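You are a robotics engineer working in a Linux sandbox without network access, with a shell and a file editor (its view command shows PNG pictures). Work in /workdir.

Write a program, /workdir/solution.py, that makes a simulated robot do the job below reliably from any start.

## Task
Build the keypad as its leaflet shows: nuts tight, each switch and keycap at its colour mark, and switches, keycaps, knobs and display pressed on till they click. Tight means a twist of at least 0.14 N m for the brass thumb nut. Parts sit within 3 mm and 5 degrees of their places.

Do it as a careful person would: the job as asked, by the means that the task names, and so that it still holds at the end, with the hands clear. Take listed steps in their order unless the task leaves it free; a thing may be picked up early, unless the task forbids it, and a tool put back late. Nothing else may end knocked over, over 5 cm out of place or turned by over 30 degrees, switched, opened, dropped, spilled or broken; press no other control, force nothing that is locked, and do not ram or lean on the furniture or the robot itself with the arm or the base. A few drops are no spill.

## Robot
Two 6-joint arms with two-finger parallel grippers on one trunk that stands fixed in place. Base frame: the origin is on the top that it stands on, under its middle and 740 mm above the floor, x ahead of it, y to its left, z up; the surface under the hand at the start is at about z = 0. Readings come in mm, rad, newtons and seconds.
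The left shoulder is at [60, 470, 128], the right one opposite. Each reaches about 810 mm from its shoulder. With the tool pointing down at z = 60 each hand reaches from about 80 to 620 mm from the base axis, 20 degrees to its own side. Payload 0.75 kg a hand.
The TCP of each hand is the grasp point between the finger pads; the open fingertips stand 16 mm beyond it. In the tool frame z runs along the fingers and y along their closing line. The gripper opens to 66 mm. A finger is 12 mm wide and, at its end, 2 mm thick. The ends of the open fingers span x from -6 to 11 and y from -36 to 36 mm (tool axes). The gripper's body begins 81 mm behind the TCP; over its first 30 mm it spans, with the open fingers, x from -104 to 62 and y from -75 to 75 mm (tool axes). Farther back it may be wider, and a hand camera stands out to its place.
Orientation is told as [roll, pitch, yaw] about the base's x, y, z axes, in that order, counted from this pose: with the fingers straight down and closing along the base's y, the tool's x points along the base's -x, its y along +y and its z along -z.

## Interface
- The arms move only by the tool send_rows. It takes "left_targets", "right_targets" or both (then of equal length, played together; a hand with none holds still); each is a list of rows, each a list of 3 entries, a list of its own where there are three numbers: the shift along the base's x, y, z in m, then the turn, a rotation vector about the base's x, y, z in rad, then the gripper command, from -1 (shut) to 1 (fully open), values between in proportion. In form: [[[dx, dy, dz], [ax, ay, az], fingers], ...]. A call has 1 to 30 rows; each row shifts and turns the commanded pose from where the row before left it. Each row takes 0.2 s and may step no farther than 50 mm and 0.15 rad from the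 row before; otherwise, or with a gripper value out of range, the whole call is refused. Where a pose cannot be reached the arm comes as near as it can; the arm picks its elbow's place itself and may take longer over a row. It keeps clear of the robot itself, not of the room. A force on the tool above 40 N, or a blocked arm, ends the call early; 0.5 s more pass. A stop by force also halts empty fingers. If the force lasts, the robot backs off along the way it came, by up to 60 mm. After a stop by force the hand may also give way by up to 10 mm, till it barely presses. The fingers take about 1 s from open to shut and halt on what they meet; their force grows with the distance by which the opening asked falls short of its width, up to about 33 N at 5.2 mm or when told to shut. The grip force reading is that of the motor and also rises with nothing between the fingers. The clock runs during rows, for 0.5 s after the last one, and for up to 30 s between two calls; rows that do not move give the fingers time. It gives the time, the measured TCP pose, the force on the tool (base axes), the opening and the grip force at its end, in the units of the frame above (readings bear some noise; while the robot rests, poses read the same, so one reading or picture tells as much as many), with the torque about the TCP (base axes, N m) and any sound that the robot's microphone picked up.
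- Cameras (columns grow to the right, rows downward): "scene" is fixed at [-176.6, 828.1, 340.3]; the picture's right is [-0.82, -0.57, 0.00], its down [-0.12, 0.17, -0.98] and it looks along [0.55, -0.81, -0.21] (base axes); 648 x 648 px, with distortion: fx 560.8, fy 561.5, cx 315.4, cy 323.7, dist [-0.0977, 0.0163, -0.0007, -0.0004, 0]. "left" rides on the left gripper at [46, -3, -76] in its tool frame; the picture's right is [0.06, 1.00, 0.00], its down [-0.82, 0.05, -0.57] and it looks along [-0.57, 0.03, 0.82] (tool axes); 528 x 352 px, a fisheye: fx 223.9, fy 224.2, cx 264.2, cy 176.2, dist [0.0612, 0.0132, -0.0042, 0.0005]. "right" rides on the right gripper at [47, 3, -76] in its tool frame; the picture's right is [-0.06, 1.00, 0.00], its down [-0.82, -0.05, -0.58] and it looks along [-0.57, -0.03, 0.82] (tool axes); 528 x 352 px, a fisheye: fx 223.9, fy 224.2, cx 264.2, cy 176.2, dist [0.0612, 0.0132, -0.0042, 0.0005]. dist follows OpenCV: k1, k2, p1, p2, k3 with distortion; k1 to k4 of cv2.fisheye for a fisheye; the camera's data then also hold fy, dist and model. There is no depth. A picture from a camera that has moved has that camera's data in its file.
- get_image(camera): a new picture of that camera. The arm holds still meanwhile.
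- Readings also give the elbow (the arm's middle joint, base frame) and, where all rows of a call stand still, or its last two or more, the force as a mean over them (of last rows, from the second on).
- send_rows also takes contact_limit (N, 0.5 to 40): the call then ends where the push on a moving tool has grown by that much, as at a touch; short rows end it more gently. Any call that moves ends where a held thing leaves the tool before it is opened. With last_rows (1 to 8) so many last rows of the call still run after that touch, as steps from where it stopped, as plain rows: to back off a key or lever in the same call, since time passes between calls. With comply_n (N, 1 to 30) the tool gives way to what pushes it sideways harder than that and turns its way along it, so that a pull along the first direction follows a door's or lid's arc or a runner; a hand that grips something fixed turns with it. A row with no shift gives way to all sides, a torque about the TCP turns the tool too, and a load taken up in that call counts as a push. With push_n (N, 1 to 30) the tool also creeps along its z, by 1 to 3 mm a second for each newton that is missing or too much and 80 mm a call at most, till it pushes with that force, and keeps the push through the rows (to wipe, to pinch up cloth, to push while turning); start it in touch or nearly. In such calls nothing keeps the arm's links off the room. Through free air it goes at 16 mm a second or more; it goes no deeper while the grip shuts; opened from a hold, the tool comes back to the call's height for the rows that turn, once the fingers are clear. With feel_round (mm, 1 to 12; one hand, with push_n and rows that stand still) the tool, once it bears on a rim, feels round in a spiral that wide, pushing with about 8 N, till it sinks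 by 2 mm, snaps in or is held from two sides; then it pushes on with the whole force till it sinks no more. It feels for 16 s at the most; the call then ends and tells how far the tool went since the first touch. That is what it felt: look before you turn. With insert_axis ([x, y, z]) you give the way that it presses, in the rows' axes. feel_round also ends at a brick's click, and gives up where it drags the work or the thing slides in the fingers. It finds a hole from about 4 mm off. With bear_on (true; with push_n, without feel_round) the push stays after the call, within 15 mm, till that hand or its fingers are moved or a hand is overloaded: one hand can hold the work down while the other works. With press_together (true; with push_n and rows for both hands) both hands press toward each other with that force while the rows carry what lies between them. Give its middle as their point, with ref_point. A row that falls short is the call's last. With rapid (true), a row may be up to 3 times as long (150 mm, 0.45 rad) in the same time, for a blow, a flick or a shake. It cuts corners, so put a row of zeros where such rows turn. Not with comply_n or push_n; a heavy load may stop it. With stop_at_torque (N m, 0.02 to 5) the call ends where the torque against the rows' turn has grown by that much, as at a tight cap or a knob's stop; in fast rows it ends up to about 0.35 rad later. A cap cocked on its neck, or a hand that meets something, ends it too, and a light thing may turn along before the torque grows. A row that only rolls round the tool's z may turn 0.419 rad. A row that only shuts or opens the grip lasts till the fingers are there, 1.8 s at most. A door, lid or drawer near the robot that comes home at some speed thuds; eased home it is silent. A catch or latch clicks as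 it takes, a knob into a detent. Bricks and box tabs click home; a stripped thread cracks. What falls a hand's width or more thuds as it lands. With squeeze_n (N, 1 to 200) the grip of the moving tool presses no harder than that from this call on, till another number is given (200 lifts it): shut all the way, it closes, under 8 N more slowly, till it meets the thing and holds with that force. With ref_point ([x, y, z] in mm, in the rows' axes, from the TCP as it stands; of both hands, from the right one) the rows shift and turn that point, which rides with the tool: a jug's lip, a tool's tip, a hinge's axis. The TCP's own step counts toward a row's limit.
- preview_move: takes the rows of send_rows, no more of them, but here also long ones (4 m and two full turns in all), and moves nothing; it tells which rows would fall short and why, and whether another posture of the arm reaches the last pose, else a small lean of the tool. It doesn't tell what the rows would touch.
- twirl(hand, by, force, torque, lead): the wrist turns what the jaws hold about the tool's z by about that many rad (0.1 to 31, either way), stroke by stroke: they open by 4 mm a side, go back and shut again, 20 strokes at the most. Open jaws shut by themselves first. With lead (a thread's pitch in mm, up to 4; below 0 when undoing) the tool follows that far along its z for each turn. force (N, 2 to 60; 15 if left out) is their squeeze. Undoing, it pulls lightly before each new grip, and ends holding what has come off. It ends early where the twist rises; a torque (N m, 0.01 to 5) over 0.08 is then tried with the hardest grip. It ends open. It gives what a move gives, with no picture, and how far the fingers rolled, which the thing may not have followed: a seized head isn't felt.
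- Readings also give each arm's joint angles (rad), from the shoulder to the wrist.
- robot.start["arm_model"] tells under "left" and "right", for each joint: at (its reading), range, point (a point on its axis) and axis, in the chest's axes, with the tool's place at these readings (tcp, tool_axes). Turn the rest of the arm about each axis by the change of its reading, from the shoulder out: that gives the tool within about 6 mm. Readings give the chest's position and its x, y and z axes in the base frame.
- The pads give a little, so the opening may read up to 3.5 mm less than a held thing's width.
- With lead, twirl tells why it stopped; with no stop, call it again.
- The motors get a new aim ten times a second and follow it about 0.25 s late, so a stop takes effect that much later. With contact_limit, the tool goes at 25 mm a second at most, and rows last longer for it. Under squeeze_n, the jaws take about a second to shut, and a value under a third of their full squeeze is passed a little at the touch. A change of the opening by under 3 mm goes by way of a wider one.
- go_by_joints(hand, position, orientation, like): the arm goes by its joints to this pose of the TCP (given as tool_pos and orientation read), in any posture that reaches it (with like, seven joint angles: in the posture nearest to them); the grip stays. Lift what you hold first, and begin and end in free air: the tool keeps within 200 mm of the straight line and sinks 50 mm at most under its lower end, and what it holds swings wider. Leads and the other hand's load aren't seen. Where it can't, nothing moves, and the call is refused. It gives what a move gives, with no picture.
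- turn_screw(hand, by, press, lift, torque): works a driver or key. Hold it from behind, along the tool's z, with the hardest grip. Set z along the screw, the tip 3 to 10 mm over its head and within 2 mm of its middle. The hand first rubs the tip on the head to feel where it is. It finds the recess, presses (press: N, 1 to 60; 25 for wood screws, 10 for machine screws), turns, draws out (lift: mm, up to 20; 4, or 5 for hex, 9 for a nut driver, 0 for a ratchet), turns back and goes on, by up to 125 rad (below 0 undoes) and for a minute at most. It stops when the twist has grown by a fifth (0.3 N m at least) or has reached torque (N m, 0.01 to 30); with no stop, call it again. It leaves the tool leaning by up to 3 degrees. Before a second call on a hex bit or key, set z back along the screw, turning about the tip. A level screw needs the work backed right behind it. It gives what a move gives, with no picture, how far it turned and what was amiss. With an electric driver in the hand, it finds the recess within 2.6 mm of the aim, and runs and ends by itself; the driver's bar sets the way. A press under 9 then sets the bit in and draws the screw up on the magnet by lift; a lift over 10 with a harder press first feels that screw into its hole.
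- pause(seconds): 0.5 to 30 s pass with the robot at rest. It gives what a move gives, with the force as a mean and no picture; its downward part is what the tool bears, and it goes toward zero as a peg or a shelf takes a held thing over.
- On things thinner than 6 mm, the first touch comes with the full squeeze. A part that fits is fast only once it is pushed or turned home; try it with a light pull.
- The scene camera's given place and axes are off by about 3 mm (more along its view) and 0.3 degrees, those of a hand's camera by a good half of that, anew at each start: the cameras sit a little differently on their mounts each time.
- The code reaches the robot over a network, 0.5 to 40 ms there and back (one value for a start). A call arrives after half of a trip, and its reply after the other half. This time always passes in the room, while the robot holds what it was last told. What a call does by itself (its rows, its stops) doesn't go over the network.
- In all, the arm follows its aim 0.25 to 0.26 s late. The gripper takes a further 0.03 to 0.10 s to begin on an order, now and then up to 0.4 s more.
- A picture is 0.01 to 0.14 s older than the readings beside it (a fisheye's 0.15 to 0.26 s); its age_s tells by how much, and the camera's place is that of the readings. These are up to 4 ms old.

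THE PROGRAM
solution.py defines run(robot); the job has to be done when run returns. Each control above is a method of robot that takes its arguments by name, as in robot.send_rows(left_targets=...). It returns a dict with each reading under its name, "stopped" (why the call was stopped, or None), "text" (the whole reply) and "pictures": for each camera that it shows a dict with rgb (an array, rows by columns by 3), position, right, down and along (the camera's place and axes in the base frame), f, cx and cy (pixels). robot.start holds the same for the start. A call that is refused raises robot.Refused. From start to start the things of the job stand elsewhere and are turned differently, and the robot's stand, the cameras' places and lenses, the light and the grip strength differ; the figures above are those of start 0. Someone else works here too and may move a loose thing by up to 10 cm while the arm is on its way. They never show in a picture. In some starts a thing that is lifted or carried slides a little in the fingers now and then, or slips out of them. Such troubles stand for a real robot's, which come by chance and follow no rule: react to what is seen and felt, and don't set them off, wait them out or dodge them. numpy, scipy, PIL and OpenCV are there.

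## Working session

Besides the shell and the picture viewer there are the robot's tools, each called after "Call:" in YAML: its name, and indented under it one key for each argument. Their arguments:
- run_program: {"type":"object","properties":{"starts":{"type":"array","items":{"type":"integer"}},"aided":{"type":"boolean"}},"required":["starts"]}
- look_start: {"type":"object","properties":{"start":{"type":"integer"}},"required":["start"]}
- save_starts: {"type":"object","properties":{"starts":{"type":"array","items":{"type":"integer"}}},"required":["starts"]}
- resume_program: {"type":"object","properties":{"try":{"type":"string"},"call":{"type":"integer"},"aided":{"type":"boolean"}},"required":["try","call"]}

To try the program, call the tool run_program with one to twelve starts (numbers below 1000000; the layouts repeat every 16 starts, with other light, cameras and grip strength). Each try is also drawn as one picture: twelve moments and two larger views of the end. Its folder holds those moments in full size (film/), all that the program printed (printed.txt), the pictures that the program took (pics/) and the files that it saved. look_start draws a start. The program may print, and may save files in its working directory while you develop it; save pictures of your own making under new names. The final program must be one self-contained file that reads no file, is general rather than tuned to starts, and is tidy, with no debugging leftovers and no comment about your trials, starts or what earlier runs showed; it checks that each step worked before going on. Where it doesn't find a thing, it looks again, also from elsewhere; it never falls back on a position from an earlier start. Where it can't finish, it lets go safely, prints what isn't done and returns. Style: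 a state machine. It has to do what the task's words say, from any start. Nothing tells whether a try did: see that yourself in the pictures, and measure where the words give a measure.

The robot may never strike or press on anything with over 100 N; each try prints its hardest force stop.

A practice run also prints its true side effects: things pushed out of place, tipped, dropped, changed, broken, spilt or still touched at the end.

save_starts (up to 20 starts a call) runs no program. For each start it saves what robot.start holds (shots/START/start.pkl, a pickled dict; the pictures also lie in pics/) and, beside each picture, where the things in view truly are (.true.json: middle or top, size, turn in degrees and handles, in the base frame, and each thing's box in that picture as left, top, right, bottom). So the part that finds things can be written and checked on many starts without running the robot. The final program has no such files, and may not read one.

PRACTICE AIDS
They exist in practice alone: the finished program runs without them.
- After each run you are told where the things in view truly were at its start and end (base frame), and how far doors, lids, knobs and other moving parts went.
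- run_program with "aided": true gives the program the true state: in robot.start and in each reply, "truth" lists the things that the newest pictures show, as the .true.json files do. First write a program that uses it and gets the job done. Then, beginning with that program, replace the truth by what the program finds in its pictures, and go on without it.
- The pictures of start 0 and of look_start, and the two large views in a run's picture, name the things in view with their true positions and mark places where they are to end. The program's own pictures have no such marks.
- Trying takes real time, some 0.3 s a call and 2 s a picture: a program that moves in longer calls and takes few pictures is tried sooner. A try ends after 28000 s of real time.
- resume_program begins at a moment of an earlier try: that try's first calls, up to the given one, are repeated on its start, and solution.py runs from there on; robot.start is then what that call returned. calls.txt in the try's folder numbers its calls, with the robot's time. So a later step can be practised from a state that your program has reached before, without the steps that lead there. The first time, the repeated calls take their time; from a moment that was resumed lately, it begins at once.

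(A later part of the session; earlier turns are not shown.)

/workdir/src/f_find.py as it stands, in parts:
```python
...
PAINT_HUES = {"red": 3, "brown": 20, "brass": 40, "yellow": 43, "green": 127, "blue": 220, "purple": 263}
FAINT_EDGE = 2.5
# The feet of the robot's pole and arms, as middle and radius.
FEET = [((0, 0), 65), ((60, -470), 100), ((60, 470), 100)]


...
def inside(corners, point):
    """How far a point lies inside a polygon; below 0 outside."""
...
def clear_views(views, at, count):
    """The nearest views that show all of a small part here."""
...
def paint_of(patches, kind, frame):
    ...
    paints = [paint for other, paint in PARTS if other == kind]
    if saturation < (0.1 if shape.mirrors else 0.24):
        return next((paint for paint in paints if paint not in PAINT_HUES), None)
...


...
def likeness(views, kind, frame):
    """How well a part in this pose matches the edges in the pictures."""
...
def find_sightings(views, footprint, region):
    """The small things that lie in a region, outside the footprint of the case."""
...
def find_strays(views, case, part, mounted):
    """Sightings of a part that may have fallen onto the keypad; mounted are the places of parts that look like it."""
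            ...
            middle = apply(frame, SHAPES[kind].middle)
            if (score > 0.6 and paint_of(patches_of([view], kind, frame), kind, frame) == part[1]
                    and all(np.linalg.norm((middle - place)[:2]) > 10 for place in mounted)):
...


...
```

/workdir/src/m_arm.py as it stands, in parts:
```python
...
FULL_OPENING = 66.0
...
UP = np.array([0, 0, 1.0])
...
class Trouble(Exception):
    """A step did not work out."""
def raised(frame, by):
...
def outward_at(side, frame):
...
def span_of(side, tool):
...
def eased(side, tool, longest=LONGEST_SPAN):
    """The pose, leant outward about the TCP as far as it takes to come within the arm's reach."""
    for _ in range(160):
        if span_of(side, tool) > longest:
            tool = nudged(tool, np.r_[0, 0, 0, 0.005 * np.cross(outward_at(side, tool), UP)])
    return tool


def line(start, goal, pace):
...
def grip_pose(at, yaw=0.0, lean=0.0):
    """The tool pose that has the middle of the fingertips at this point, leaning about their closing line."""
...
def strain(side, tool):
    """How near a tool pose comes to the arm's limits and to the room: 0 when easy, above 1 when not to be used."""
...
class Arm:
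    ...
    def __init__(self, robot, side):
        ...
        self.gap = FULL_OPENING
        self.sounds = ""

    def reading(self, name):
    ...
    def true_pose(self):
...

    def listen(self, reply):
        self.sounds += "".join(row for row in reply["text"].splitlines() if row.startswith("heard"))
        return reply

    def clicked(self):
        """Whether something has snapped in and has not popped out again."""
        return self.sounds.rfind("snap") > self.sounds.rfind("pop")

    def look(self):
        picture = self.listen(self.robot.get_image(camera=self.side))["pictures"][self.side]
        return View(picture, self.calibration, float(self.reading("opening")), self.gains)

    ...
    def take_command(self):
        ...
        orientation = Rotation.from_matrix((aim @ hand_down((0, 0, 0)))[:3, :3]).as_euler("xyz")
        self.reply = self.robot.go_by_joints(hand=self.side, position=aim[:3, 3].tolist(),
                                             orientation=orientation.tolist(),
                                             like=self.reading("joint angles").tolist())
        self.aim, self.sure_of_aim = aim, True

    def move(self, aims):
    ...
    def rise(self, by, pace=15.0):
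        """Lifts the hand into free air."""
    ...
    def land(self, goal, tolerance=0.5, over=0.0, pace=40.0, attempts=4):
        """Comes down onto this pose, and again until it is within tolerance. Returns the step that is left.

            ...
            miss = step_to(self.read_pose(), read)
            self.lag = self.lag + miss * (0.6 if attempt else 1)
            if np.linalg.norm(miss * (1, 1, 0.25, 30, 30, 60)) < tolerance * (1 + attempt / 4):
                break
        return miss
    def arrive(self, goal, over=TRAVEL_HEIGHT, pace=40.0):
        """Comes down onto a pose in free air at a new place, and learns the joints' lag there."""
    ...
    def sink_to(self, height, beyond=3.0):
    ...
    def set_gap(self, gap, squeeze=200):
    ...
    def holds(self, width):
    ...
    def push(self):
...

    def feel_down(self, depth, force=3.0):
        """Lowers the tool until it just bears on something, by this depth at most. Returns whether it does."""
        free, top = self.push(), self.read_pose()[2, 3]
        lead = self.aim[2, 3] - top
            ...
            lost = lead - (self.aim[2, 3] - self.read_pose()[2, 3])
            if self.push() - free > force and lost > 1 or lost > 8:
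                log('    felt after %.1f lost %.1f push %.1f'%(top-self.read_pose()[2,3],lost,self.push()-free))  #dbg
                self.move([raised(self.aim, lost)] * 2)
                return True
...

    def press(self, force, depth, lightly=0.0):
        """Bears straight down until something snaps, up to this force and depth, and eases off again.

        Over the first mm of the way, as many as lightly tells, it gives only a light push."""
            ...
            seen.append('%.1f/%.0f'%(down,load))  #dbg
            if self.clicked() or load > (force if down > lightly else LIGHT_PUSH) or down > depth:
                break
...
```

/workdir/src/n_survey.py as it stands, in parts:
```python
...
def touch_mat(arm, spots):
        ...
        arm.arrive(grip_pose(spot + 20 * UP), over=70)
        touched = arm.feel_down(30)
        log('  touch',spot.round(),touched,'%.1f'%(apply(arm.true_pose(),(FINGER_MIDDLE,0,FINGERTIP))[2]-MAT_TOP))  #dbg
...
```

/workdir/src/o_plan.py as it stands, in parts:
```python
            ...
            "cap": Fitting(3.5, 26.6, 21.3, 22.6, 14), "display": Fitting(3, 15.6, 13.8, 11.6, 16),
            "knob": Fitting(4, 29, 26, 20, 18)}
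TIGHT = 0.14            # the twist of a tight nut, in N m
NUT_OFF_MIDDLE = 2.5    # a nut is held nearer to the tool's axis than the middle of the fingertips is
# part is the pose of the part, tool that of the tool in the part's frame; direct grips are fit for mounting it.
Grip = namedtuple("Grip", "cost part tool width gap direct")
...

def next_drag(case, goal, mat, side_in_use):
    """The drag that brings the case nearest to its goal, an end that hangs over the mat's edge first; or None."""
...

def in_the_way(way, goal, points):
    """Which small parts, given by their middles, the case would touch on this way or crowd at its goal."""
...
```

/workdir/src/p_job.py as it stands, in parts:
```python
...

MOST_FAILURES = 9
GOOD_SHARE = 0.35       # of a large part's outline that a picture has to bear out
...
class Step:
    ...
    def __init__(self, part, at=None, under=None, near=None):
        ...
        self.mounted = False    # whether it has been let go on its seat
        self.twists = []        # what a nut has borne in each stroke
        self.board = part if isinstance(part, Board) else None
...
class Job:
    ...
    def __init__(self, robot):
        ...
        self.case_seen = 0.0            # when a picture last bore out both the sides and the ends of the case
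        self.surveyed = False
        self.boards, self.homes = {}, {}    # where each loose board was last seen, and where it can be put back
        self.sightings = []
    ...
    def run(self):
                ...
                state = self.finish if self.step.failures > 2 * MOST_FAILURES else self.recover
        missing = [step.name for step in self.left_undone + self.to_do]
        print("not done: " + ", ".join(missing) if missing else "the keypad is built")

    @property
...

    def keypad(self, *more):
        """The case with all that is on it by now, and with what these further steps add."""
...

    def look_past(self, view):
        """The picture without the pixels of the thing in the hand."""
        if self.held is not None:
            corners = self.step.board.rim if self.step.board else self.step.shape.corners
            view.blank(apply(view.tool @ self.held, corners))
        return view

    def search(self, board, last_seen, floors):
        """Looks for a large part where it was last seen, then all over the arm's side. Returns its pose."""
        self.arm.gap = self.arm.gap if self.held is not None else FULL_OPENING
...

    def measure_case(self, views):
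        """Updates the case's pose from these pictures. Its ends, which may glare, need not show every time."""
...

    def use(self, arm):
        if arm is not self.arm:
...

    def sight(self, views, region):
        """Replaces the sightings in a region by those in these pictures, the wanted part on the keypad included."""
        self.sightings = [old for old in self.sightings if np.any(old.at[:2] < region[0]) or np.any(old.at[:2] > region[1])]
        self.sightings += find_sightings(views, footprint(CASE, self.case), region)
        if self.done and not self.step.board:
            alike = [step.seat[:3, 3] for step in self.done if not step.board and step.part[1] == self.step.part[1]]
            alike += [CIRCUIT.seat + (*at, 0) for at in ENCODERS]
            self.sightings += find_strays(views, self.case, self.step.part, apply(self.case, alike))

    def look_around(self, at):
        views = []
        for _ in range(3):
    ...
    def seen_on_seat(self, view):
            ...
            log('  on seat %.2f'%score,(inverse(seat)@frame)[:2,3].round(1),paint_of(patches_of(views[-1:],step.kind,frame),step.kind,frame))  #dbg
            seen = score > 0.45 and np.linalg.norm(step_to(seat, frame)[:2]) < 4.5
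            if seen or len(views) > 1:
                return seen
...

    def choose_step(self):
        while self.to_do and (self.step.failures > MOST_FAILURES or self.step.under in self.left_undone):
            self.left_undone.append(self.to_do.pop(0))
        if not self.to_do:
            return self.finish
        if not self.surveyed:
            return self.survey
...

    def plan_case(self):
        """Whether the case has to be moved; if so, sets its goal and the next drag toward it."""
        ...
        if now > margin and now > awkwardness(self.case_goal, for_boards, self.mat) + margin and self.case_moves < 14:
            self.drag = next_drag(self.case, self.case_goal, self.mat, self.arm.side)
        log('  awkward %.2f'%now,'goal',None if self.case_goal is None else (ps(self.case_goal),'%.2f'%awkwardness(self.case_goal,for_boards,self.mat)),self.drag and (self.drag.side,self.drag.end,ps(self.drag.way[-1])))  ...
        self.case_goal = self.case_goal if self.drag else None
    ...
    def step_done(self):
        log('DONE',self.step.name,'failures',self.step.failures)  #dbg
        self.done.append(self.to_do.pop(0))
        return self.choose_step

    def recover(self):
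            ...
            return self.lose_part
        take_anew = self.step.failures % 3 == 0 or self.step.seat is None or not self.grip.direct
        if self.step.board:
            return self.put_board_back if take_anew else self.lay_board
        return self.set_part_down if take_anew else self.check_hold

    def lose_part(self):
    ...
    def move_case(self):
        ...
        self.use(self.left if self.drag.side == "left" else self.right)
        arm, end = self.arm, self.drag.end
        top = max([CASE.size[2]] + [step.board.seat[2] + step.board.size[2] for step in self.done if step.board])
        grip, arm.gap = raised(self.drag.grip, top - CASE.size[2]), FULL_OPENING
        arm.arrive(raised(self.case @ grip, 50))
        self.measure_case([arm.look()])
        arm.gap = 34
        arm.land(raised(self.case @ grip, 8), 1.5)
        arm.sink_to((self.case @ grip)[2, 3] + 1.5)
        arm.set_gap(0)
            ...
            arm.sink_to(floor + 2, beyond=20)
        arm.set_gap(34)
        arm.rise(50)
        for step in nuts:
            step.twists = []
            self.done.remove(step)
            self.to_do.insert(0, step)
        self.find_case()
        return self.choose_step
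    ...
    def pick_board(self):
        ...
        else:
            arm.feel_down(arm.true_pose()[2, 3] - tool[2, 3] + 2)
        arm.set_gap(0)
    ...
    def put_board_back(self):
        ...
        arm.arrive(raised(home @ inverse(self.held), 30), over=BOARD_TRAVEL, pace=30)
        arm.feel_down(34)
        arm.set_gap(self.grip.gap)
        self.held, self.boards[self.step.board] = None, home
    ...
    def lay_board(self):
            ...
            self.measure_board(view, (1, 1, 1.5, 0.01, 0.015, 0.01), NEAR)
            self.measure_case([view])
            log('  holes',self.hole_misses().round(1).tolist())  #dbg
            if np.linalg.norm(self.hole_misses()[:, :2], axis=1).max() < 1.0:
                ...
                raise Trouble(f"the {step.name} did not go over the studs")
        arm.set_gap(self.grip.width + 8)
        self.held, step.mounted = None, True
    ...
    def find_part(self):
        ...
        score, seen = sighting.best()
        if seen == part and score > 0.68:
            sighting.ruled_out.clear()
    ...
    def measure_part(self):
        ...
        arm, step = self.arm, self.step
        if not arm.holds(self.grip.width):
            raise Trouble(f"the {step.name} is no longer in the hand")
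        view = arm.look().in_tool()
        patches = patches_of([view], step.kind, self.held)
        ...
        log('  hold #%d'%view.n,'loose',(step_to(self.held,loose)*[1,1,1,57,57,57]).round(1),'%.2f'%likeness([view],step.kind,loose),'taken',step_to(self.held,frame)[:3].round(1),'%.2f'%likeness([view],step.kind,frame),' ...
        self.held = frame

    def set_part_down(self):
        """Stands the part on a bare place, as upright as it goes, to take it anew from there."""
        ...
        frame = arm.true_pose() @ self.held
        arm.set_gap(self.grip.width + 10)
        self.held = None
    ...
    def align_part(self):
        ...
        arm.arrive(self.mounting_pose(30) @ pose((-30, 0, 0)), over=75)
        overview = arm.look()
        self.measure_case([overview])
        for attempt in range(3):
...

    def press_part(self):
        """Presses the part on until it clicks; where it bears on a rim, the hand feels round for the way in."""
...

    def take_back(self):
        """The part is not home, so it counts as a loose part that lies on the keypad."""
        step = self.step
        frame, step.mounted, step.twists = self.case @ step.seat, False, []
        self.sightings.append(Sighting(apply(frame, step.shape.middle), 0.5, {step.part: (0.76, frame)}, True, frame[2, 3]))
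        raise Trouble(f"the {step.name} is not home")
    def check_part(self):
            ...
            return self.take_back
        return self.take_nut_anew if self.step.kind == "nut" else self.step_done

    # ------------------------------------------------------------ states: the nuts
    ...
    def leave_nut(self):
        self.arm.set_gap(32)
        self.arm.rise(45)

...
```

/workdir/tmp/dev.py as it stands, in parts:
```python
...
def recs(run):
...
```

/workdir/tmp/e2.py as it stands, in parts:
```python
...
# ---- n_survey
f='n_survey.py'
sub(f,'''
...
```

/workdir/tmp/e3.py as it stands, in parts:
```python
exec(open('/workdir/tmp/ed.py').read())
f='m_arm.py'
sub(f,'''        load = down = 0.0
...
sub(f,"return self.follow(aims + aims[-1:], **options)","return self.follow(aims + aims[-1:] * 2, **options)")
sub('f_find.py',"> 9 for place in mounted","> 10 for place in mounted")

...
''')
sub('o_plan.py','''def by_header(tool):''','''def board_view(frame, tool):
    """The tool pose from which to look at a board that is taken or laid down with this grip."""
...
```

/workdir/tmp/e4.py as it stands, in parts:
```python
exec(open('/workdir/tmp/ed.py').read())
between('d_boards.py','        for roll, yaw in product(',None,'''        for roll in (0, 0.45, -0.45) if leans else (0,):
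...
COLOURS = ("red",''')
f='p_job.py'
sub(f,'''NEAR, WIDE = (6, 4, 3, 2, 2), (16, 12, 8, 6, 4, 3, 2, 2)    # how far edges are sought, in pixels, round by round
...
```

```bash
cd /workdir; cat tmp/dev.py; cat tmp/fake2.py; cat tmp/mock.py | head -120
```

```text
import glob,pickle,sys,time,os
import numpy as np
np.set_printoptions(precision=2,suppress=True,linewidth=200)
def log(*a): print(*a)
def ps(F): return '%s %s'%(F[:3,3].round(1),np.degrees(Rotation.from_matrix(F[:3,:3]).as_euler('xyz')).round(1))
for _f in sorted(glob.glob('/workdir/src/[a-y]_*.py')): exec(compile(open(_f).read(),_f,'exec'))
def survey_data(st):
    f=glob.glob(f'/workdir/runs/01[12]_start{st}/data.pkl')[0];return pickle.load(open(f,'rb'))
def survey_views(st,h):
    D=survey_data(st);c=Calibration(h)
    V=[View(d['pic'],c,d['r'][h+'_opening']) for d in D['data'] if d['h']==h]
    op=[v for v in V if v.opening>60];fit_mount(c,op);g=white_balance(op)
    for v in V: v.refresh(g)
    T={}
    for t in D['start']['truth']+sum([d['truth'] for d in D['data']],[]):
        n=t['name']
        if 'nut' in n: n+=str(int(t['centre'][1])//20)
        T.setdefault(n,t)
    return c,V,g,T
def show(ims,cols,f='/workdir/tmp/a.png',rgb=True):
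    ims=[np.clip(i,0,255).astype(np.uint8) for i in ims];ims=[i if i.ndim==3 else np.dstack([i]*3) for i in ims]
    H=max(i.shape[0] for i in ims)+2;W=max(i.shape[1] for i in ims)+2
    ims=[cv2.copyMakeBorder(i,0,H-i.shape[0],0,W-i.shape[1],0) for i in ims]
    while len(ims)%cols: ims.append(np.zeros_like(ims[0]))
    cv2.imwrite(f,np.vstack([np.hstack(ims[i:i+cols]) for i in range(0,len(ims),cols)])[...,::-1])
def label(im,t,c=(255,255,0),at=(2,11)):
    im=np.ascontiguousarray(np.clip(im,0,255).astype(np.uint8));cv2.putText(im,str(t),at,0,.4,c,1);return im
HH={'left':{'pink':(22,.5),'orange':(22,2),'green':(16,8)},'right':{'red':(13,3),'yellow':(13,2),'green':(13,3),'blue':(13,3),'orange':(22,2),'purple':(12,3)}}
def mosaic(V,lo,hi,z,step=1.0):
    G=ground_grid(lo,hi,z,step);S=[]
    for v in V:
        uv=v.project(G);im=sample(v.rgb,uv);im[~(v.shows(uv)&near_camera(v,G))]=np.nan;S.append(im)
    import warnings
    with warnings.catch_warnings():
        warnings.simplefilter('ignore');return np.nan_to_num(np.nanmean(S,0))
def rec_views(run):
    out=[]
    for d in pickle.load(open(glob.glob(f'/workdir/runs/{run}/rec.pkl')[0],'rb')):
        c=Calibration(d['h']);c.values=d['cal'];c.mount=d['mount'];c.blur=d.get('blur',.8);v=View(d['pic'],c,d['op'],d['gains']);v.tag=d['tag'];v.truth={t['name']:t for t in d['truth'] or []};out.append(v)
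    return out
def crop(v,at,r=32,s=5):
    c=v.project(np.array(at,float));g=np.stack(np.meshgrid(np.arange(-r,r,1/s),np.arange(-r,r,1/s)),-1)
    return cv2.remap(v.rgb,(c-g).astype(np.float32),None,cv2.INTER_CUBIC)
def cal_views(st,h,f='cal1.pkl'):
    c,V,g,T=survey_views(st,h);c.values=pickle.load(open('/workdir/tmp/'+f,'rb'))[st,h];V=[v for v in V if v.opening>60]
    for v in V:v.refresh(g)
    return c,V,g,T
def recs(run):
    out={}
    for f in sorted(glob.glob(f'/workdir/runs/{run}/rec/*.pkl')):
        d=pickle.load(open(f,'rb'));c=Calibration(d['h']);c.values=d['cal'];c.mount=d['mount'];c.blur=d['blur'];v=View(d['pic'],c,d['op'],d['gains']);v.tag=d['tag'];v.truth={t['name']:t for t in d['truth'] or []};v.n=int(f[-8:-4]);out[v.n]=v
    return out
def flip(v,s=1): return label(cv2.resize(v.rgb[::-1,::-1],None,fx=s,fy=s,interpolation=cv2.INTER_CUBIC),f'{v.n} {v.tag}')
def overlay(v,items,s=2,im=None):
    "items: (points in world, colour)"
    im=np.clip(cv2.resize(v.rgb,None,fx=s,fy=s,interpolation=cv2.INTER_CUBIC),0,255).astype(np.uint8).copy()
    for p,c in items:
        for q in (v.project(p)+.5)*s-.5:
            if np.all(abs(q)<5000): cv2.circle(im,(int(q[0]*8),int(q[1]*8)),8,c,-1,shift=3)
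    return label(im[::-1,::-1],f'{getattr(v,"n","")} {getattr(v,"tag","")}')
def board_pts(v,B,F): return apply(F,measure_outlines(v,B,F,2)[0])
def looks(st):
    "close looks of run 025: list of (at,[views],truth)"
    V=recs(f'025_start{st}');B=pickle.load(open(f'/workdir/runs/025_start{st}/B.pkl','rb'));out=[]
    for i,at in enumerate(B):
        vs=[v for v in V.values() if v.tag in((i,0),(i,1))]
        if not vs or at[0]<10 or np.hypot(at[0]-60,at[1]+470)<112: continue
        p=vs[0].project(at);T=pickle.load(open(f'/workdir/runs/025_start{st}/rec/%04d.pkl'%vs[0].n,'rb'))['truth']
        near=[t for t in T if ('key ' in t['name'] or 'keycap' in t['name'] or 'nut' in t['name']) and np.linalg.norm(np.array(t['centre'][:2])-at[:2])<24]
        out.append((at,vs,min(near,key=lambda t:np.linalg.norm(np.array(t['centre'][:2])-at[:2])) if near else None))
    return out
def run_survey(run,h='right'):
    V=[v for v in recs(run).values() if v.tag=='survey' and v.calibration.side==h];d=pickle.load(open(f'/workdir/runs/{run}/cal_{h}.pkl','rb'));T={}
    for v in V:
        c=v.calibration;c.values,c.mount,c.blur=d['cal'],d['mount'],d['blur'];v.refresh(d['gains']);T.update(v.truth)
    return V,T
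exec(open('/workdir/tmp/dev.py').read())
log=lambda *a:0
for st in range(16):
    F,M,S=pickle.load(open(f'/workdir/tmp/S{st}.pkl','rb'));J=Job.__new__(Job);J.sightings=[Sighting(*s) for s in S];J.case=F;J.mat=M;J.done=[];J.case_moves=0;J.to_do=leaflet_steps();J.case_goal=None
    f=f'/workdir/tmp/B{st}.pkl'
    if not os.path.exists(f):
        c,V,g,T=cal_views(st,'left');pickle.dump([J.locate(V,b,15,BOARDS_REGION)[0] for b in BOARDS],open(f,'wb'))
    J.boards=dict(zip(BOARDS,pickle.load(open(f,'rb'))));J.arm=namedtuple('A','side')('right');o=[]
    while J.plan_case():
        d=J.drag;G=J.case_goal;J.case_moves+=1;way=[s for s in J.sightings if s.best()[0]>.75 and in_the_way(d.way,G,s.at)[0]];J.sightings=[s for s in J.sightings if s not in way]
        o.append(f'{d.side[0]}{d.end:+d} {len(d.way)*8}'+' *'*len(way));J.case=d.way[-1];J.arm=J.arm._replace(side=d.side)
    print(st,F[:2,3].round(),round(np.degrees(yaw_of(F))),'->',J.case[:2,3].round(),round(np.degrees(yaw_of(J.case))),o,'%.2f %.2f'%(awkwardness(J.case,True,M),awkwardness(G,True,M)))
# smoke test of the state machine with a kinematic fake robot; perception runs but its results are overridden
import os;os.makedirs('/tmp/mock_start1',exist_ok=True);os.chdir('/tmp/mock_start1')
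exec(open('/workdir/tmp/harness.py').read())
import random;random.seed(int(sys.argv[1]) if len(sys.argv)>1 else 0)
REC=[pickle.load(open(f,'rb')) for f in sorted(glob.glob('/workdir/runs/027_start13/rec/*.pkl'))[:28]]
class Fake:
    class Refused(Exception): pass
    def __init__(s):
        s.p={'left':hand_down((395,471,212)),'right':hand_down((327,-300,220))};s.g={'left':66,'right':66};s.t=0;s.k=0;s.f=0;s.start=s.rep()
    def rep(s,text='',stopped=None):
        r=dict(time=s.t,text=text,stopped=stopped)
        for h,P in s.p.items():
            r.update({h+'_tool_pos':P[:3,3],h+'_orientation':Rotation.from_matrix((P@hand_down((0,0,0)))[:3,:3]).as_euler('xyz'),h+'_opening':s.g[h],h+'_finger_force':0,h+'_contact_force':[0,0,s.f],h+'_torque':[0,0,random.choice([0,.05,.3])],h+'_joint angles':[0]*7})
        return r
    def send_rows(s,left_targets=None,right_targets=None,**k):
        h='left' if left_targets else 'right';R=left_targets or right_targets;assert len(R)<=30;stopped=None;text=''
        for d,a,g in R:
            assert np.linalg.norm(d)<=.0501,d;assert np.linalg.norm(a)<=.42,a
            s.p[h]=nudged(s.p[h],np.r_[np.array(d)*1000,a]);s.g[h]=(g+1)*33;s.t+=.2
        s.t+=.5;st=J.robot.tag.split()[0] if J.robot.tag else ''
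        if s.g[h]==0 and J.to_do: s.g[h]=4.2 if st=='move_case' else 19 if 'nut' in J.robot.tag else (J.grip.width-1 if J.step.board else J.step.shape.size[0 if J.step.kind=='display' else 1]-1) if J.grip else 0
        if st.startswith('press') and random.random()<.04: text='heard: snap'
        if k.get('stop_at_torque') and random.random()<.3 or k.get('feel_round'): stopped='x'
        if J.held is not None and random.random()<.04: stopped='the held thing left the tool';s.g[h]=0
        return s.rep(text,stopped)
    def go_by_joints(s,hand,position,orientation,like):
        P=hand_down(position);P[:3,:3]=Rotation.from_euler('xyz',orientation).as_matrix()@P[:3,:3];s.p[hand]=P;return s.rep()
    def preview_move(s,**k): return dict(text='every row is in reach')
    def get_image(s,camera):
        if s.k<28: p=REC[s.k]['pic']
        else:
            C=s.p[camera]@MOUNTS[camera];p=dict(REC[20]['pic'],position=C[:3,3],right=C[:3,0],down=C[:3,1],along=C[:3,2])
        s.k+=1;return dict(text='',pictures={camera:p})
def _look(a):
    v=View(a.listen(a.robot.get_image(camera=a.side))['pictures'][a.side],a.calibration,66.,a.gains);v.n=a.robot.n;return v
Arm.look=_look
F=Fake();J=None
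def late(): return F.k>28
_fo=follow_outlines
def follow_outlines(v,b,f,sp,r=(3,)):
    if not late(): return _fo(v,b,f,sp,r)
    _fo(v,b,f,sp,(2,));return f,np.array([.9,.9 if random.random()>.1 else .1])
_sb=search_board
search_board=lambda v,b,fl,reg: _sb(v,b,fl,reg) if not late() else (1,J.boards.get(b,J.case))
_fs=fit_shape
def fit_shape(p,part,f,sp,m=(1,),prior=None):
    if not late(): return _fs(p,part,f,sp,m)
    _fs(p,part,f,sp,(0,));return f
_m=Matcher.match
Matcher.match=lambda s,f:_m(s,f) if not late() else (.9 if random.random()>.1 else .2,f)
_insp=Sighting.inspect
def insp(s,look,part):
    old=s.fits;_insp(s,look,part);s.take({part:(.9,old[part][1] if part in old else level(np.r_[s.at[:2],8]))})
Sighting.inspect=insp
_fd=Arm.feel_down
Arm.feel_down=lambda s,d,force=3:_fd(s,d*.55) or True
_find=find_sightings
find_sightings=lambda v,fp,reg:_find(v,fp,reg) if not late() else [Sighting(np.array([300,-200,14.]),.5,{J.step.part:(.9,level((300,-200,8)))})]
J=Job(Spy(F));keep=('red',)
J.to_do=[s for s in J.to_do if s.board or s.kind in('nut','knob','display') or s.part[1] in keep]
J.run();log('END',F.t)
```

```bash
cd /workdir; cp -r src tmp/src_ctx10; cat > tmp/e5.py <<'EOF'
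exec(open('/workdir/tmp/ed.py').read())
# ---- m_arm
sub('m_arm.py','''    for _ in range(160):
        if span_of(side, tool) > longest:
            tool = nudged(tool, np.r_[0, 0, 0, 0.005 * np.cross(outward_at(side, tool), UP)])
    return tool
''','''    for _ in range(160):
        if span_of(side, tool) <= longest:
            break
        tool = nudged(tool, np.r_[0, 0, 0, 0.005 * np.cross(outward_at(side, tool), UP)])
    return tool
''')
sub('m_arm.py','''        self.sounds = ""
''','''        self.snaps = self.pops = 0      # how often a part has been heard to snap in, and to pop out again
''')
between('m_arm.py','    def listen(self','    def look(self','''    def listen(self, reply):
        heard = "".join(row for row in reply["text"].splitlines() if row.startswith("heard"))
        self.snaps, self.pops = self.snaps + heard.count("snap"), self.pops + heard.count("pop")
        return reply

    def clicks(self):
        """How many parts have snapped in and have stayed so."""
        return self.snaps - self.pops

''')
sub('m_arm.py','''        self.reply = self.robot.go_by_joints(hand=self.side, position=aim[:3, 3].tolist(),
                                             orientation=orientation.tolist(),
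                                             like=self.reading("joint angles").tolist())
''','''        self.reply = self.listen(self.robot.go_by_joints(
            hand=self.side, position=aim[:3, 3].tolist(), orientation=orientation.tolist(),
            like=self.reading("joint angles").tolist()))
''')
sub('m_arm.py','''            self.lag = self.lag + miss * (0.6 if attempt else 1)
''','''            self.lag = self.lag + miss * (0.6 if attempt else 1)
            if attempts > 1: log('    land',attempt,(miss*[1,1,1,57,57,57]).round(1))  #dbg
''')
sub('m_arm.py','''    def feel_down(self, depth, force=3.0):
        """Lowers the tool until it just bears on something, by this depth at most. Returns whether it does."""
''','''    def feel_down(self, depth, ease=1.0):
        """Lowers the tool until it bears on something, by this depth at most. Returns whether it does.

        ease is the share of the push that it then takes back."""
''')
sub('m_arm.py','self.push() - free > force and lost > 1','self.push() - free > 3 and lost > 1')
sub('m_arm.py','self.move([raised(self.aim, lost)] * 2)','self.move([raised(self.aim, ease * lost)] * 2)')
sub('m_arm.py','''    def press(self, force, depth, lightly=0.0):
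        """Bears straight down until something snaps, up to this force and depth, and eases off again.
''','''    def press(self, force, depth, clicks, lightly=0.0):
        """Bears straight down until the clicks come to this count, up to this force and depth, and eases off again.
''')
sub('m_arm.py','if self.clicked() or load >','if self.clicks() >= clicks or load >')
# ---- n_survey
sub('n_survey.py','arm.feel_down(30)','arm.feel_down(30, ease=0)')
# ---- f_find
sub('f_find.py','if saturation < (0.1 if shape.mirrors else 0.24):','if saturation < (0.1 if shape.mirrors and not 80 < hue < 170 else 0.24):')
sub('f_find.py','''            if (score > 0.6 and paint_of''','''            if (score > SHOWN[kind] and paint_of''')
sub('f_find.py','''FAINT_EDGE = 2.5
''','''FAINT_EDGE = 2.5
# How alike a part has to be to count as shown on the keypad.
SHOWN = {"nut": 0.55, "switch": 0.6, "cap": 0.6, "display": 0.6, "knob": 0.5}
''')
# ---- o_plan
sub('o_plan.py','Fitting(4, 29, 26, 20, 18)','Fitting(4, 30.5, 26, 20, 18)')
sub('o_plan.py','''# part is the pose''','''LETTING_GO = 20         # how much wider than a part the fingers open, so that they do not brush it on their way up
STUD_GAP = 34           # how far they open around a stud or the nut on it
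# part is the pose''')
between('o_plan.py','def next_drag(','def in_the_way','''def next_drag(case, goal, mat, top, boxes, side_in_use):
    """The drag that brings the case nearest to its goal, or None; top is the height from which the studs stand free.

    An end whose feet are off the mat comes first, or they would catch on its edge."""
    options = []
    for side, end, yaw, lean in product(SHOULDERS, (-1, 1), np.arange(12) * np.pi / 6, (0, 0.3, 0.5)):
        grip = grip_pose((end * STUD_X[1], STUD_Y, top + 5 * lean), yaw, lean)

        def within_reach(frame):
            return span_of(side, frame @ grip) < 612 and strain(side, eased(side, frame @ grip, 585)) < 1

        way = list(takewhile(within_reach, dragged(case, end, goal))) if within_reach(case) else []
        if len(way) > 2:
            overhang = 25 - min(inside(mat, corner) for corner in apply(case, square(0, 40, 0, (end * 110, 0))))
            ease = 4 * (side == side_in_use) + 2 * abs(np.cos(yaw)) + 0.5 * end * np.cos(yaw) - 10 * lean
            ease -= 3 * min(strain(side, case @ grip), 2) + 20 * crowding(case @ raised(grip, 3), STUD_GAP, boxes)
            options.append(Drag(len(way) + np.interp(overhang, (0, 20, 30), (0, 10, 60)) + ease, side, end, grip, way))
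    return max(options, key=first, default=None)


''')
# ---- p_job
P='p_job.py'
sub(P,'MOST_FAILURES = 9','MOST_FAILURES = 14')
sub(P,'''        self.twists = []        # what''','''        self.snapped = False    # whether it has been heard to snap in
        self.pops = 0           # the count of pops when it was last known to be home
        self.twists = []        # what''')
sub(P,'''        self.surveyed = False
''','''        self.overview = None            # a picture of the case from before a board in the hand hides it
        self.surveyed = False
''')
sub(P,'''        missing = [step.name for step in self.left_undone + self.to_do]
''','''        missing = [step.name for step in self.left_undone + self.to_do]
        missing += ["a part that popped out and did not click again"] * (self.right.clicks() < len(self.pressed()))
''')
sub(P,'''    def keypad(self, *more):''','''    def pressed(self):
        """The steps done whose parts hold by a click."""
        return [step for step in self.done if not step.board and step.fitting.force]

    def keypad(self, *more):''')
between(P,'    def look_past(','    def search(','''    def look_past(self, view):
        """A copy of the picture without the pixels of the thing in the hand."""
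        view = copy(view)
        if self.held is not None:
            corners = self.step.board.rim if self.step.board else self.step.shape.corners
            view.blank(apply(view.tool @ self.held, corners))
        return view

''')
between(P,'    def measure_case(','    def use(','''    def sees_case(self, views):
        """Updates the case's pose if these pictures bear it out. Its ends, which may glare, need not show every time."""
        keypad, now = self.keypad(), self.arm.reply["time"]
        rounds = [(4, NEAR, True), (4, WIDE, True)] + [(1.5, NEAR, False)] * (now < self.case_seen + 90)
        for lengthwise, reaches, with_ends in rounds:
            frame, (sides, ends) = follow_outlines(views, keypad, level(self.case[:3, 3], yaw_of(self.case)),
                                                   (lengthwise, 4, 3, 0.006, 0.006, 0.03), reaches)
            counts = follow_outlines.last  #dbg
            newest = follow_outlines(views[-1:], keypad, frame, (1, 1, 1, 0.003, 0.003, 0.005), (3, 2))[1][0]
            log('  case #%d'%views[-1].n,ps(frame),'by',(inverse(self.case)@frame)[:3,3].round(1),'%.2f %.2f'%(sides,ends),*counts,'newest %.2f'%newest)  #dbg
            if sides > GOOD_SHARE and newest > 0.6 * GOOD_SHARE and (ends > GOOD_SHARE or not with_ends):
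                self.case, self.case_seen = frame, now if with_ends else self.case_seen
                return True
        return False

    def measure_case(self, views):
        if not self.sees_case(views):
            self.arm.rise(30)
            self.find_case()
            raise Trouble("the case was not where it had been")

''')
between(P,'    def sight(','    def look_around','''    def sight(self, views, region):
        """Renews the sightings in a region as far as these pictures show it, the wanted part on the keypad included."""
        self.sightings = [old for old in self.sightings if np.any(old.at[:2] < region[0])
                          or np.any(old.at[:2] > region[1]) or not clear_views(views, old.at, 1)]
        self.sightings += find_sightings(views, footprint(CASE, self.case), region)
        if self.done and not self.step.board:
            alike = [step.seat[:3, 3] for step in self.done if not step.board and step.part[1] == self.step.part[1]]
            alike += [CIRCUIT.seat + (*at, 0) for at in ENCODERS if self.step.kind != "knob"]
            self.sightings += find_strays(views, self.case, self.step.part, apply(self.case, np.reshape(alike, (-1, 3))))

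''')
sub(P,'''            seen = score > 0.45 and np.linalg.norm(step_to(seat, frame)[:2]) < 4.5
''','''            bare = likeness(views[-1:], "switch", self.case @ step.under.seat) if step.kind == "cap" else 0
            seen = score > max(SHOWN[step.kind], bare) and np.linalg.norm(step_to(seat, frame)[:2]) < 4
''')
sub(P,'''    def choose_step(self):
        while self.to_do and (self.step.failures > MOST_FAILURES or self.step.under in self.left_undone):
            self.left_undone.append(self.to_do.pop(0))
''','''    def choose_step(self):
        while self.to_do and (self.step.failures > MOST_FAILURES or self.step.under in self.left_undone):
            self.left_undone.append(self.to_do.pop(0))
        if self.right.clicks() < len(self.pressed()) and not (self.to_do and self.step.mounted):
            self.doubt_a_part()
''')
sub(P,'''    def plan_case(self):''','''    def doubt_a_part(self):
        """A part has popped out: puts the nearest of those that have not been checked since back on the list."""
        doubted = [step for step in self.pressed()
                   if step.pops < self.right.pops and all(other.under is not step for other in self.done)]
        if doubted:
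            hand = inverse(self.case) @ self.right.true_pose()
            self.redo(min(doubted, key=lambda step: np.linalg.norm(step_to(hand, step.seat)[:2])))

    def redo(self, step):
        step.twists = []
        self.done.remove(step)
        self.to_do.insert(0, step)

    def plan_case(self):''')
sub(P,'''            self.drag = next_drag(self.case, self.case_goal, self.mat, self.arm.side)
''','''            top = max([CASE.size[2]] + [step.board.seat[2] + step.board.size[2] for step in self.done if step.board])
            self.drag = next_drag(self.case, self.case_goal, self.mat, top, self.obstacles(), self.arm.side)
''')
sub(P,'''        self.done.append(self.to_do.pop(0))
        return self.choose_step
''','''        self.step.pops = self.right.pops
        self.done.append(self.to_do.pop(0))
        return self.choose_step
''')
sub(P,'''        take_anew = self.step.failures % 3 == 0 or self.step.seat is None or not self.grip.direct
        if self.step.board:
            return self.put_board_back if take_anew else self.lay_board
''','''        if self.step.board:
            return self.put_board_back
        take_anew = self.step.failures % 3 == 0 or self.step.seat is None or not self.grip.direct
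''')
between(P,'        arm, end = self.arm, self.drag.end\n','        arm.sink_to((self.case @ grip)[2, 3] + 1.5)','''        arm, end, grip = self.arm, self.drag.end, self.drag.grip
        arm.gap = FULL_OPENING
        arm.arrive(raised(self.case @ grip, 50))
        if not self.sees_case([arm.look()]):
            self.find_case()
            arm.arrive(raised(self.case @ grip, 50))
        arm.gap = STUD_GAP
        arm.land(raised(self.case @ grip, 8), 1.5)
''')
sub(P,'''        arm.set_gap(34)
        arm.rise(50)
        for step in nuts:
            step.twists = []
            self.done.remove(step)
            self.to_do.insert(0, step)
''','''        arm.set_gap(STUD_GAP)
        arm.rise(50)
        for step in nuts:
            self.redo(step)
''')
sub(P,'''            self.measure_case([arm.look()])
        arm.arrive(board_view(lying, tool))''','''            self.overview = arm.look()
            self.measure_case([self.overview])
        arm.arrive(board_view(lying, tool))''')
sub(P,'arm.feel_down(arm.true_pose()[2, 3] - tool[2, 3] + 2)','arm.feel_down(arm.true_pose()[2, 3] - tool[2, 3] + 2, ease=0.4)')
sub(P,'''        arm.feel_down(34)
        arm.set_gap(self.grip.gap)''','''        arm.feel_down(34)
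        arm.set_gap(self.grip.width + LETTING_GO)''')
sub(P,'''            self.measure_case([view])
            log('  holes',''','''            self.measure_case([self.overview, self.look_past(view)])
            log('  holes',''')
sub(P,'arm.set_gap(self.grip.width + 8)','arm.set_gap(self.grip.width + LETTING_GO)')
sub(P,'if seen == part and score > 0.68:','if seen == part and score > 0.68 - 0.012 * self.step.failures:')
sub(P,'''        self.held = frame

    def set_part_down''','''        gain = likeness([view], step.kind, frame) - likeness([view], step.kind, self.held)
        log('    gain %.2f'%gain)  #dbg
        if gain > 0.03 or gain > -0.02 and np.linalg.norm(step_to(self.held, frame)[:3]) < 1.2:
            self.held = frame

    def set_part_down''')
sub(P,'arm.set_gap(self.grip.width + 10)','arm.set_gap(self.grip.width + LETTING_GO)')
between(P,'        overview = arm.look()\n','        if not arm.holds(self.grip.width):\n            raise Trouble(f"the {self.step.name} is no longer in the hand")\n        return self.start_nut','''        overview = self.look_past(arm.look())
        self.measure_case([overview])
        arm.land(self.mounting_pose(11), attempts=1)
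        self.measure_case([overview, self.look_past(arm.look())])
        for _ in range(2):
            miss = arm.land(self.mounting_pose(6), 0.55, attempts=5)
            log('  hover miss',(step_to(arm.true_pose(), self.mounting_pose(6))*[1,1,1,57,57,57]).round(1))  #dbg
            if np.linalg.norm(miss[:2]) < 0.7 and abs(miss[2]) < 3:
                break
''')
between(P,'    def press_part(','    def take_back(','''    def clicks_due(self):
        """The count of clicks once this part and all before it are home."""
        return max(self.arm.clicks(), len(self.pressed())) + 1

    def press_part(self):
        """Presses the part on until it clicks; where it bears on a rim, the hand feels round for the way in."""
        arm, step = self.arm, self.step
        snaps, clicks, found = arm.snaps, arm.clicks(), step.fitting.found - step.fitting.home
        arm.press(step.fitting.force, self.above_seat()[2] + 6, self.clicks_due(), self.above_seat()[2] - found)
        log('  pressed',arm.snaps-snaps,self.above_seat().round(1))  #dbg
        if arm.snaps == snaps and self.above_seat()[2] > found and arm.holds(self.grip.width):
            arm.feel_round(step.fitting.force)
            log('  felt round',arm.snaps-snaps,self.above_seat().round(1))  #dbg
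        step.snapped, (*aside, height) = arm.snaps > snaps, self.above_seat()
        sunk = -2.5 < height < found and np.hypot(*aside) < 2.5 and step.kind != "cap" and arm.holds(self.grip.width)
        if not step.snapped and not sunk:
            raise Trouble(f"the {step.name} did not go in")
        self.held, step.mounted = None, True
        arm.set_gap(self.grip.width + LETTING_GO)
        arm.rise(45)
        return self.step_done if arm.clicks() > clicks else self.check_part

    def press_from_above(self):
        """Pushes a part that stands on its seat but may not have clicked, with the shut fingers."""
        arm, step, snaps = self.arm, self.step, self.arm.snaps
        arm.gap, top = 0, self.at_seat(grip_pose((0, 0, 0)), step.shape.height)
        arm.arrive(raised(top, 25), over=0.1)
        arm.land(raised(top, 10), 0.8)
        arm.press(step.fitting.force + 4, 18, self.clicks_due())
        log('  top press',arm.snaps-snaps,(inverse(top)@arm.true_pose())[:3,3].round(1))  #dbg
        step.snapped |= arm.snaps > snaps
        arm.rise(40)
        arm.set_gap(40)
        return self.step_done if step.snapped else self.take_back

''')
sub(P,'''        frame, step.mounted, step.twists = self.case @ step.seat, False, []
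''','''        frame, step.mounted, step.snapped, step.twists = self.case @ step.seat, False, False, []
''')
sub(P,'''        return self.take_nut_anew if self.step.kind == "nut" else self.step_done
''','''        return self.take_nut_anew if self.step.kind == "nut" else self.press_from_above
''')
sub(P,'''        self.arm.set_gap(32)
        self.arm.rise(45)''','''        self.arm.set_gap(self.step.shape.size[0] + LETTING_GO)
        self.arm.rise(45)''')
EOF
python3 tmp/e5.py && python3 tmp/build.py
```

```text
unused local colour in align_views
unused local usable in align_views
unused local trial_cameras in along
unused local trial_points in along
unused local trial in misses
unused local spreads in locate
unused local seed in locate
unused local roll in locate
unused local group in __init__
unused local ring in clear_views
unused local shape in patches_of
unused local shape in likeness
unused local fingers in rows
unused local camera in look_at
unused local width in grips
unused local cost in grips
unused local direct in grips
unused local sign in genexpr
unused local lifted in move_case
unused local seat in at_seat
unused globals []
unused methods [] unused attributes []
unknown attributes ['SPREADS']
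2397 lines; over 125: [517, 631, 1528, 1540, 1548, 1654, 1914]
```

```bash
cd /workdir; cat src/c_align.py | head -40; cat > tmp/cs.py <<'EOF'
exec(open('/workdir/tmp/dev.py').read())
log=lambda *a:0
# cache calibrated right surveys of run 028
for run in sorted(glob.glob('/workdir/runs/028_start*'))[int(sys.argv[1])::2]:
    f=run+'/cal_right.pkl'
    if os.path.exists(f): continue
    V=[v for v in recs(os.path.basename(run)).values() if v.calibration.side=='right']
    L=V[-1];d=pickle.load(open(run+'/rec/%04d.pkl'%L.n,'rb'))
    pickle.dump(dict(cal=d['cal'],mount=d['mount'],blur=d['blur'],gains=d['gains']),open(f,'wb'));print(run,[v.tag for v in V[:2]],L.tag)
EOF
python3 tmp/cs.py 0 & python3 tmp/cs.py 1; wait
```

```text
# ---------------------------------------------------------------- first calibration from coloured outlines

# Hue range in degrees and least saturation of the strong colours.
HUES = {"red": (350, 372, 0.5), "pink": (320, 350, 0.4), "orange": (14, 35, 0.72), "yellow": (39, 60, 0.68),
        "green": (95, 165, 0.35), "blue": (200, 240, 0.5), "purple": (250, 290, 0.35)}
BENCH = np.array([(10, -580), (525, 450)])


def colour_mask(rgb, name):
    hue, saturation, value = cv2.split(cv2.cvtColor(rgb.astype(np.float32), cv2.COLOR_RGB2HSV))
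    low, high, least = HUES[name]
    return (((hue - low) % 360 < high - low) & (saturation > least) & (value > 35)).astype(np.uint8)


def on_bench(points):
    return np.all((points[..., :2] > BENCH[0]) & (points[..., :2] < BENCH[1]), axis=-1)


def near_camera(view, points, ratio=1.25):
    """Whether points are seen from steeply enough above."""
    away = points - view.camera[:3, 3]
    return np.hypot(away[..., 0], away[..., 1]) < -ratio * away[..., 2]


def align_views(calibration, views, heights, touches=()):
    """Fits the calibration so that the outlines of coloured things fall together in all the views.

    heights gives, for each colour to be used, the height of its things and how unsure that is; touches are the
    joint angles at which the fingertips bore on the mat."""
    distances, outlines = [], []
    for view in views:
        distances.append([])
        rays, colours = [], []
        for index, (name, (height, _)) in enumerate(heights.items()):
            mask = cv2.morphologyEx(colour_mask(view.rgb, name), cv2.MORPH_OPEN, np.ones((2, 2), np.uint8))
            contours = [c for c in cv2.findContours(mask, cv2.RETR_EXTERNAL, cv2.CHAIN_APPROX_NONE)[0] if len(c) > 20]
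            mask = cv2.drawContours(np.zeros_like(mask), contours, -1, 1, -1)
            inner = cv2.erode(mask, np.ones((3, 3), np.uint8))
/workdir/runs/028_start32 ['survey circuit board', 'survey circuit board'] check_part purple display
/workdir/runs/028_start35 ['survey circuit board', 'survey circuit board'] check_part purple display
/workdir/runs/028_start37 ['survey circuit board', 'survey circuit board'] survey circuit board
/workdir/runs/028_start40 ['survey circuit board', 'survey circuit board'] check_part purple display
/workdir/runs/028_start43 ['survey circuit board', 'survey circuit board'] move_case circuit board
/workdir/runs/028_start46 ['survey circuit board', 'survey circuit board'] move_case circuit board
/workdir/runs/028_start34 ['survey circuit board', 'survey circuit board'] check_part brass nut
/workdir/runs/028_start36 ['survey circuit board', 'survey circuit board'] check_part brass nut
/workdir/runs/028_start39 ['survey circuit board', 'survey circuit board'] check_part brass nut
/workdir/runs/028_start41 ['survey circuit board', 'survey circuit board'] move_case circuit board
/workdir/runs/028_start45 ['survey circuit board', 'survey circuit board'] move_case circuit board
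/workdir/runs/028_start47 ['survey circuit board', 'survey circuit board'] check_part white switch
```

```bash
cd /workdir; cat > tmp/cs2.py <<'EOF'
exec(open('/workdir/tmp/dev.py').read())
log=lambda *a:0
def survey(run):
    R=recs(run);V=[v for v in R.values() if str(v.tag).startswith('survey') and v.calibration.side=='right'][:16]
    d=pickle.load(open(f'/workdir/runs/{run}/cal_right.pkl','rb'));T={}
    if run=='028_start37': d=dict(zip(('cal','mount','blur','gains'),pickle.load(open('/workdir/tmp/c37.pkl','rb'))))
    for v in V:
        c=v.calibration;c.values,c.mount,c.blur=d['cal'],d['mount'],d['blur'];v.refresh(d['gains']);T.update(v.truth)
    return V,T
RUNS=[os.path.basename(os.path.dirname(f)) for f in sorted(glob.glob('/workdir/runs/02[58]_start*/cal_right.pkl'))]
if __name__=='__main__':
    ims=[]
    for run in ['028_start37','028_start41','028_start46']:
        V,T=survey(run);grid=ground_grid(BENCH[0],BENCH[1],21,2.0)
        ims.append(seen_from_above(V,[v.rgb for v in V],grid)[0])
        for look in ('dark','orange'): ims.append(128+120*seen_from_above(V,[look_mask(v,look) for v in V],grid)[0])
        print([ (k,t['centre'],t.get('turn')) for k,t in T.items() if 'case' in k])
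    show(ims,3)
EOF
python3 tmp/cs2.py
```

```text
[('keypad case', [231.0, -15.0, 20.0], None)]
[('keypad case', [276.0, 50.0, 19.0], None)]
[('keypad case', [282.0, -21.0, 19.0], None)]
```

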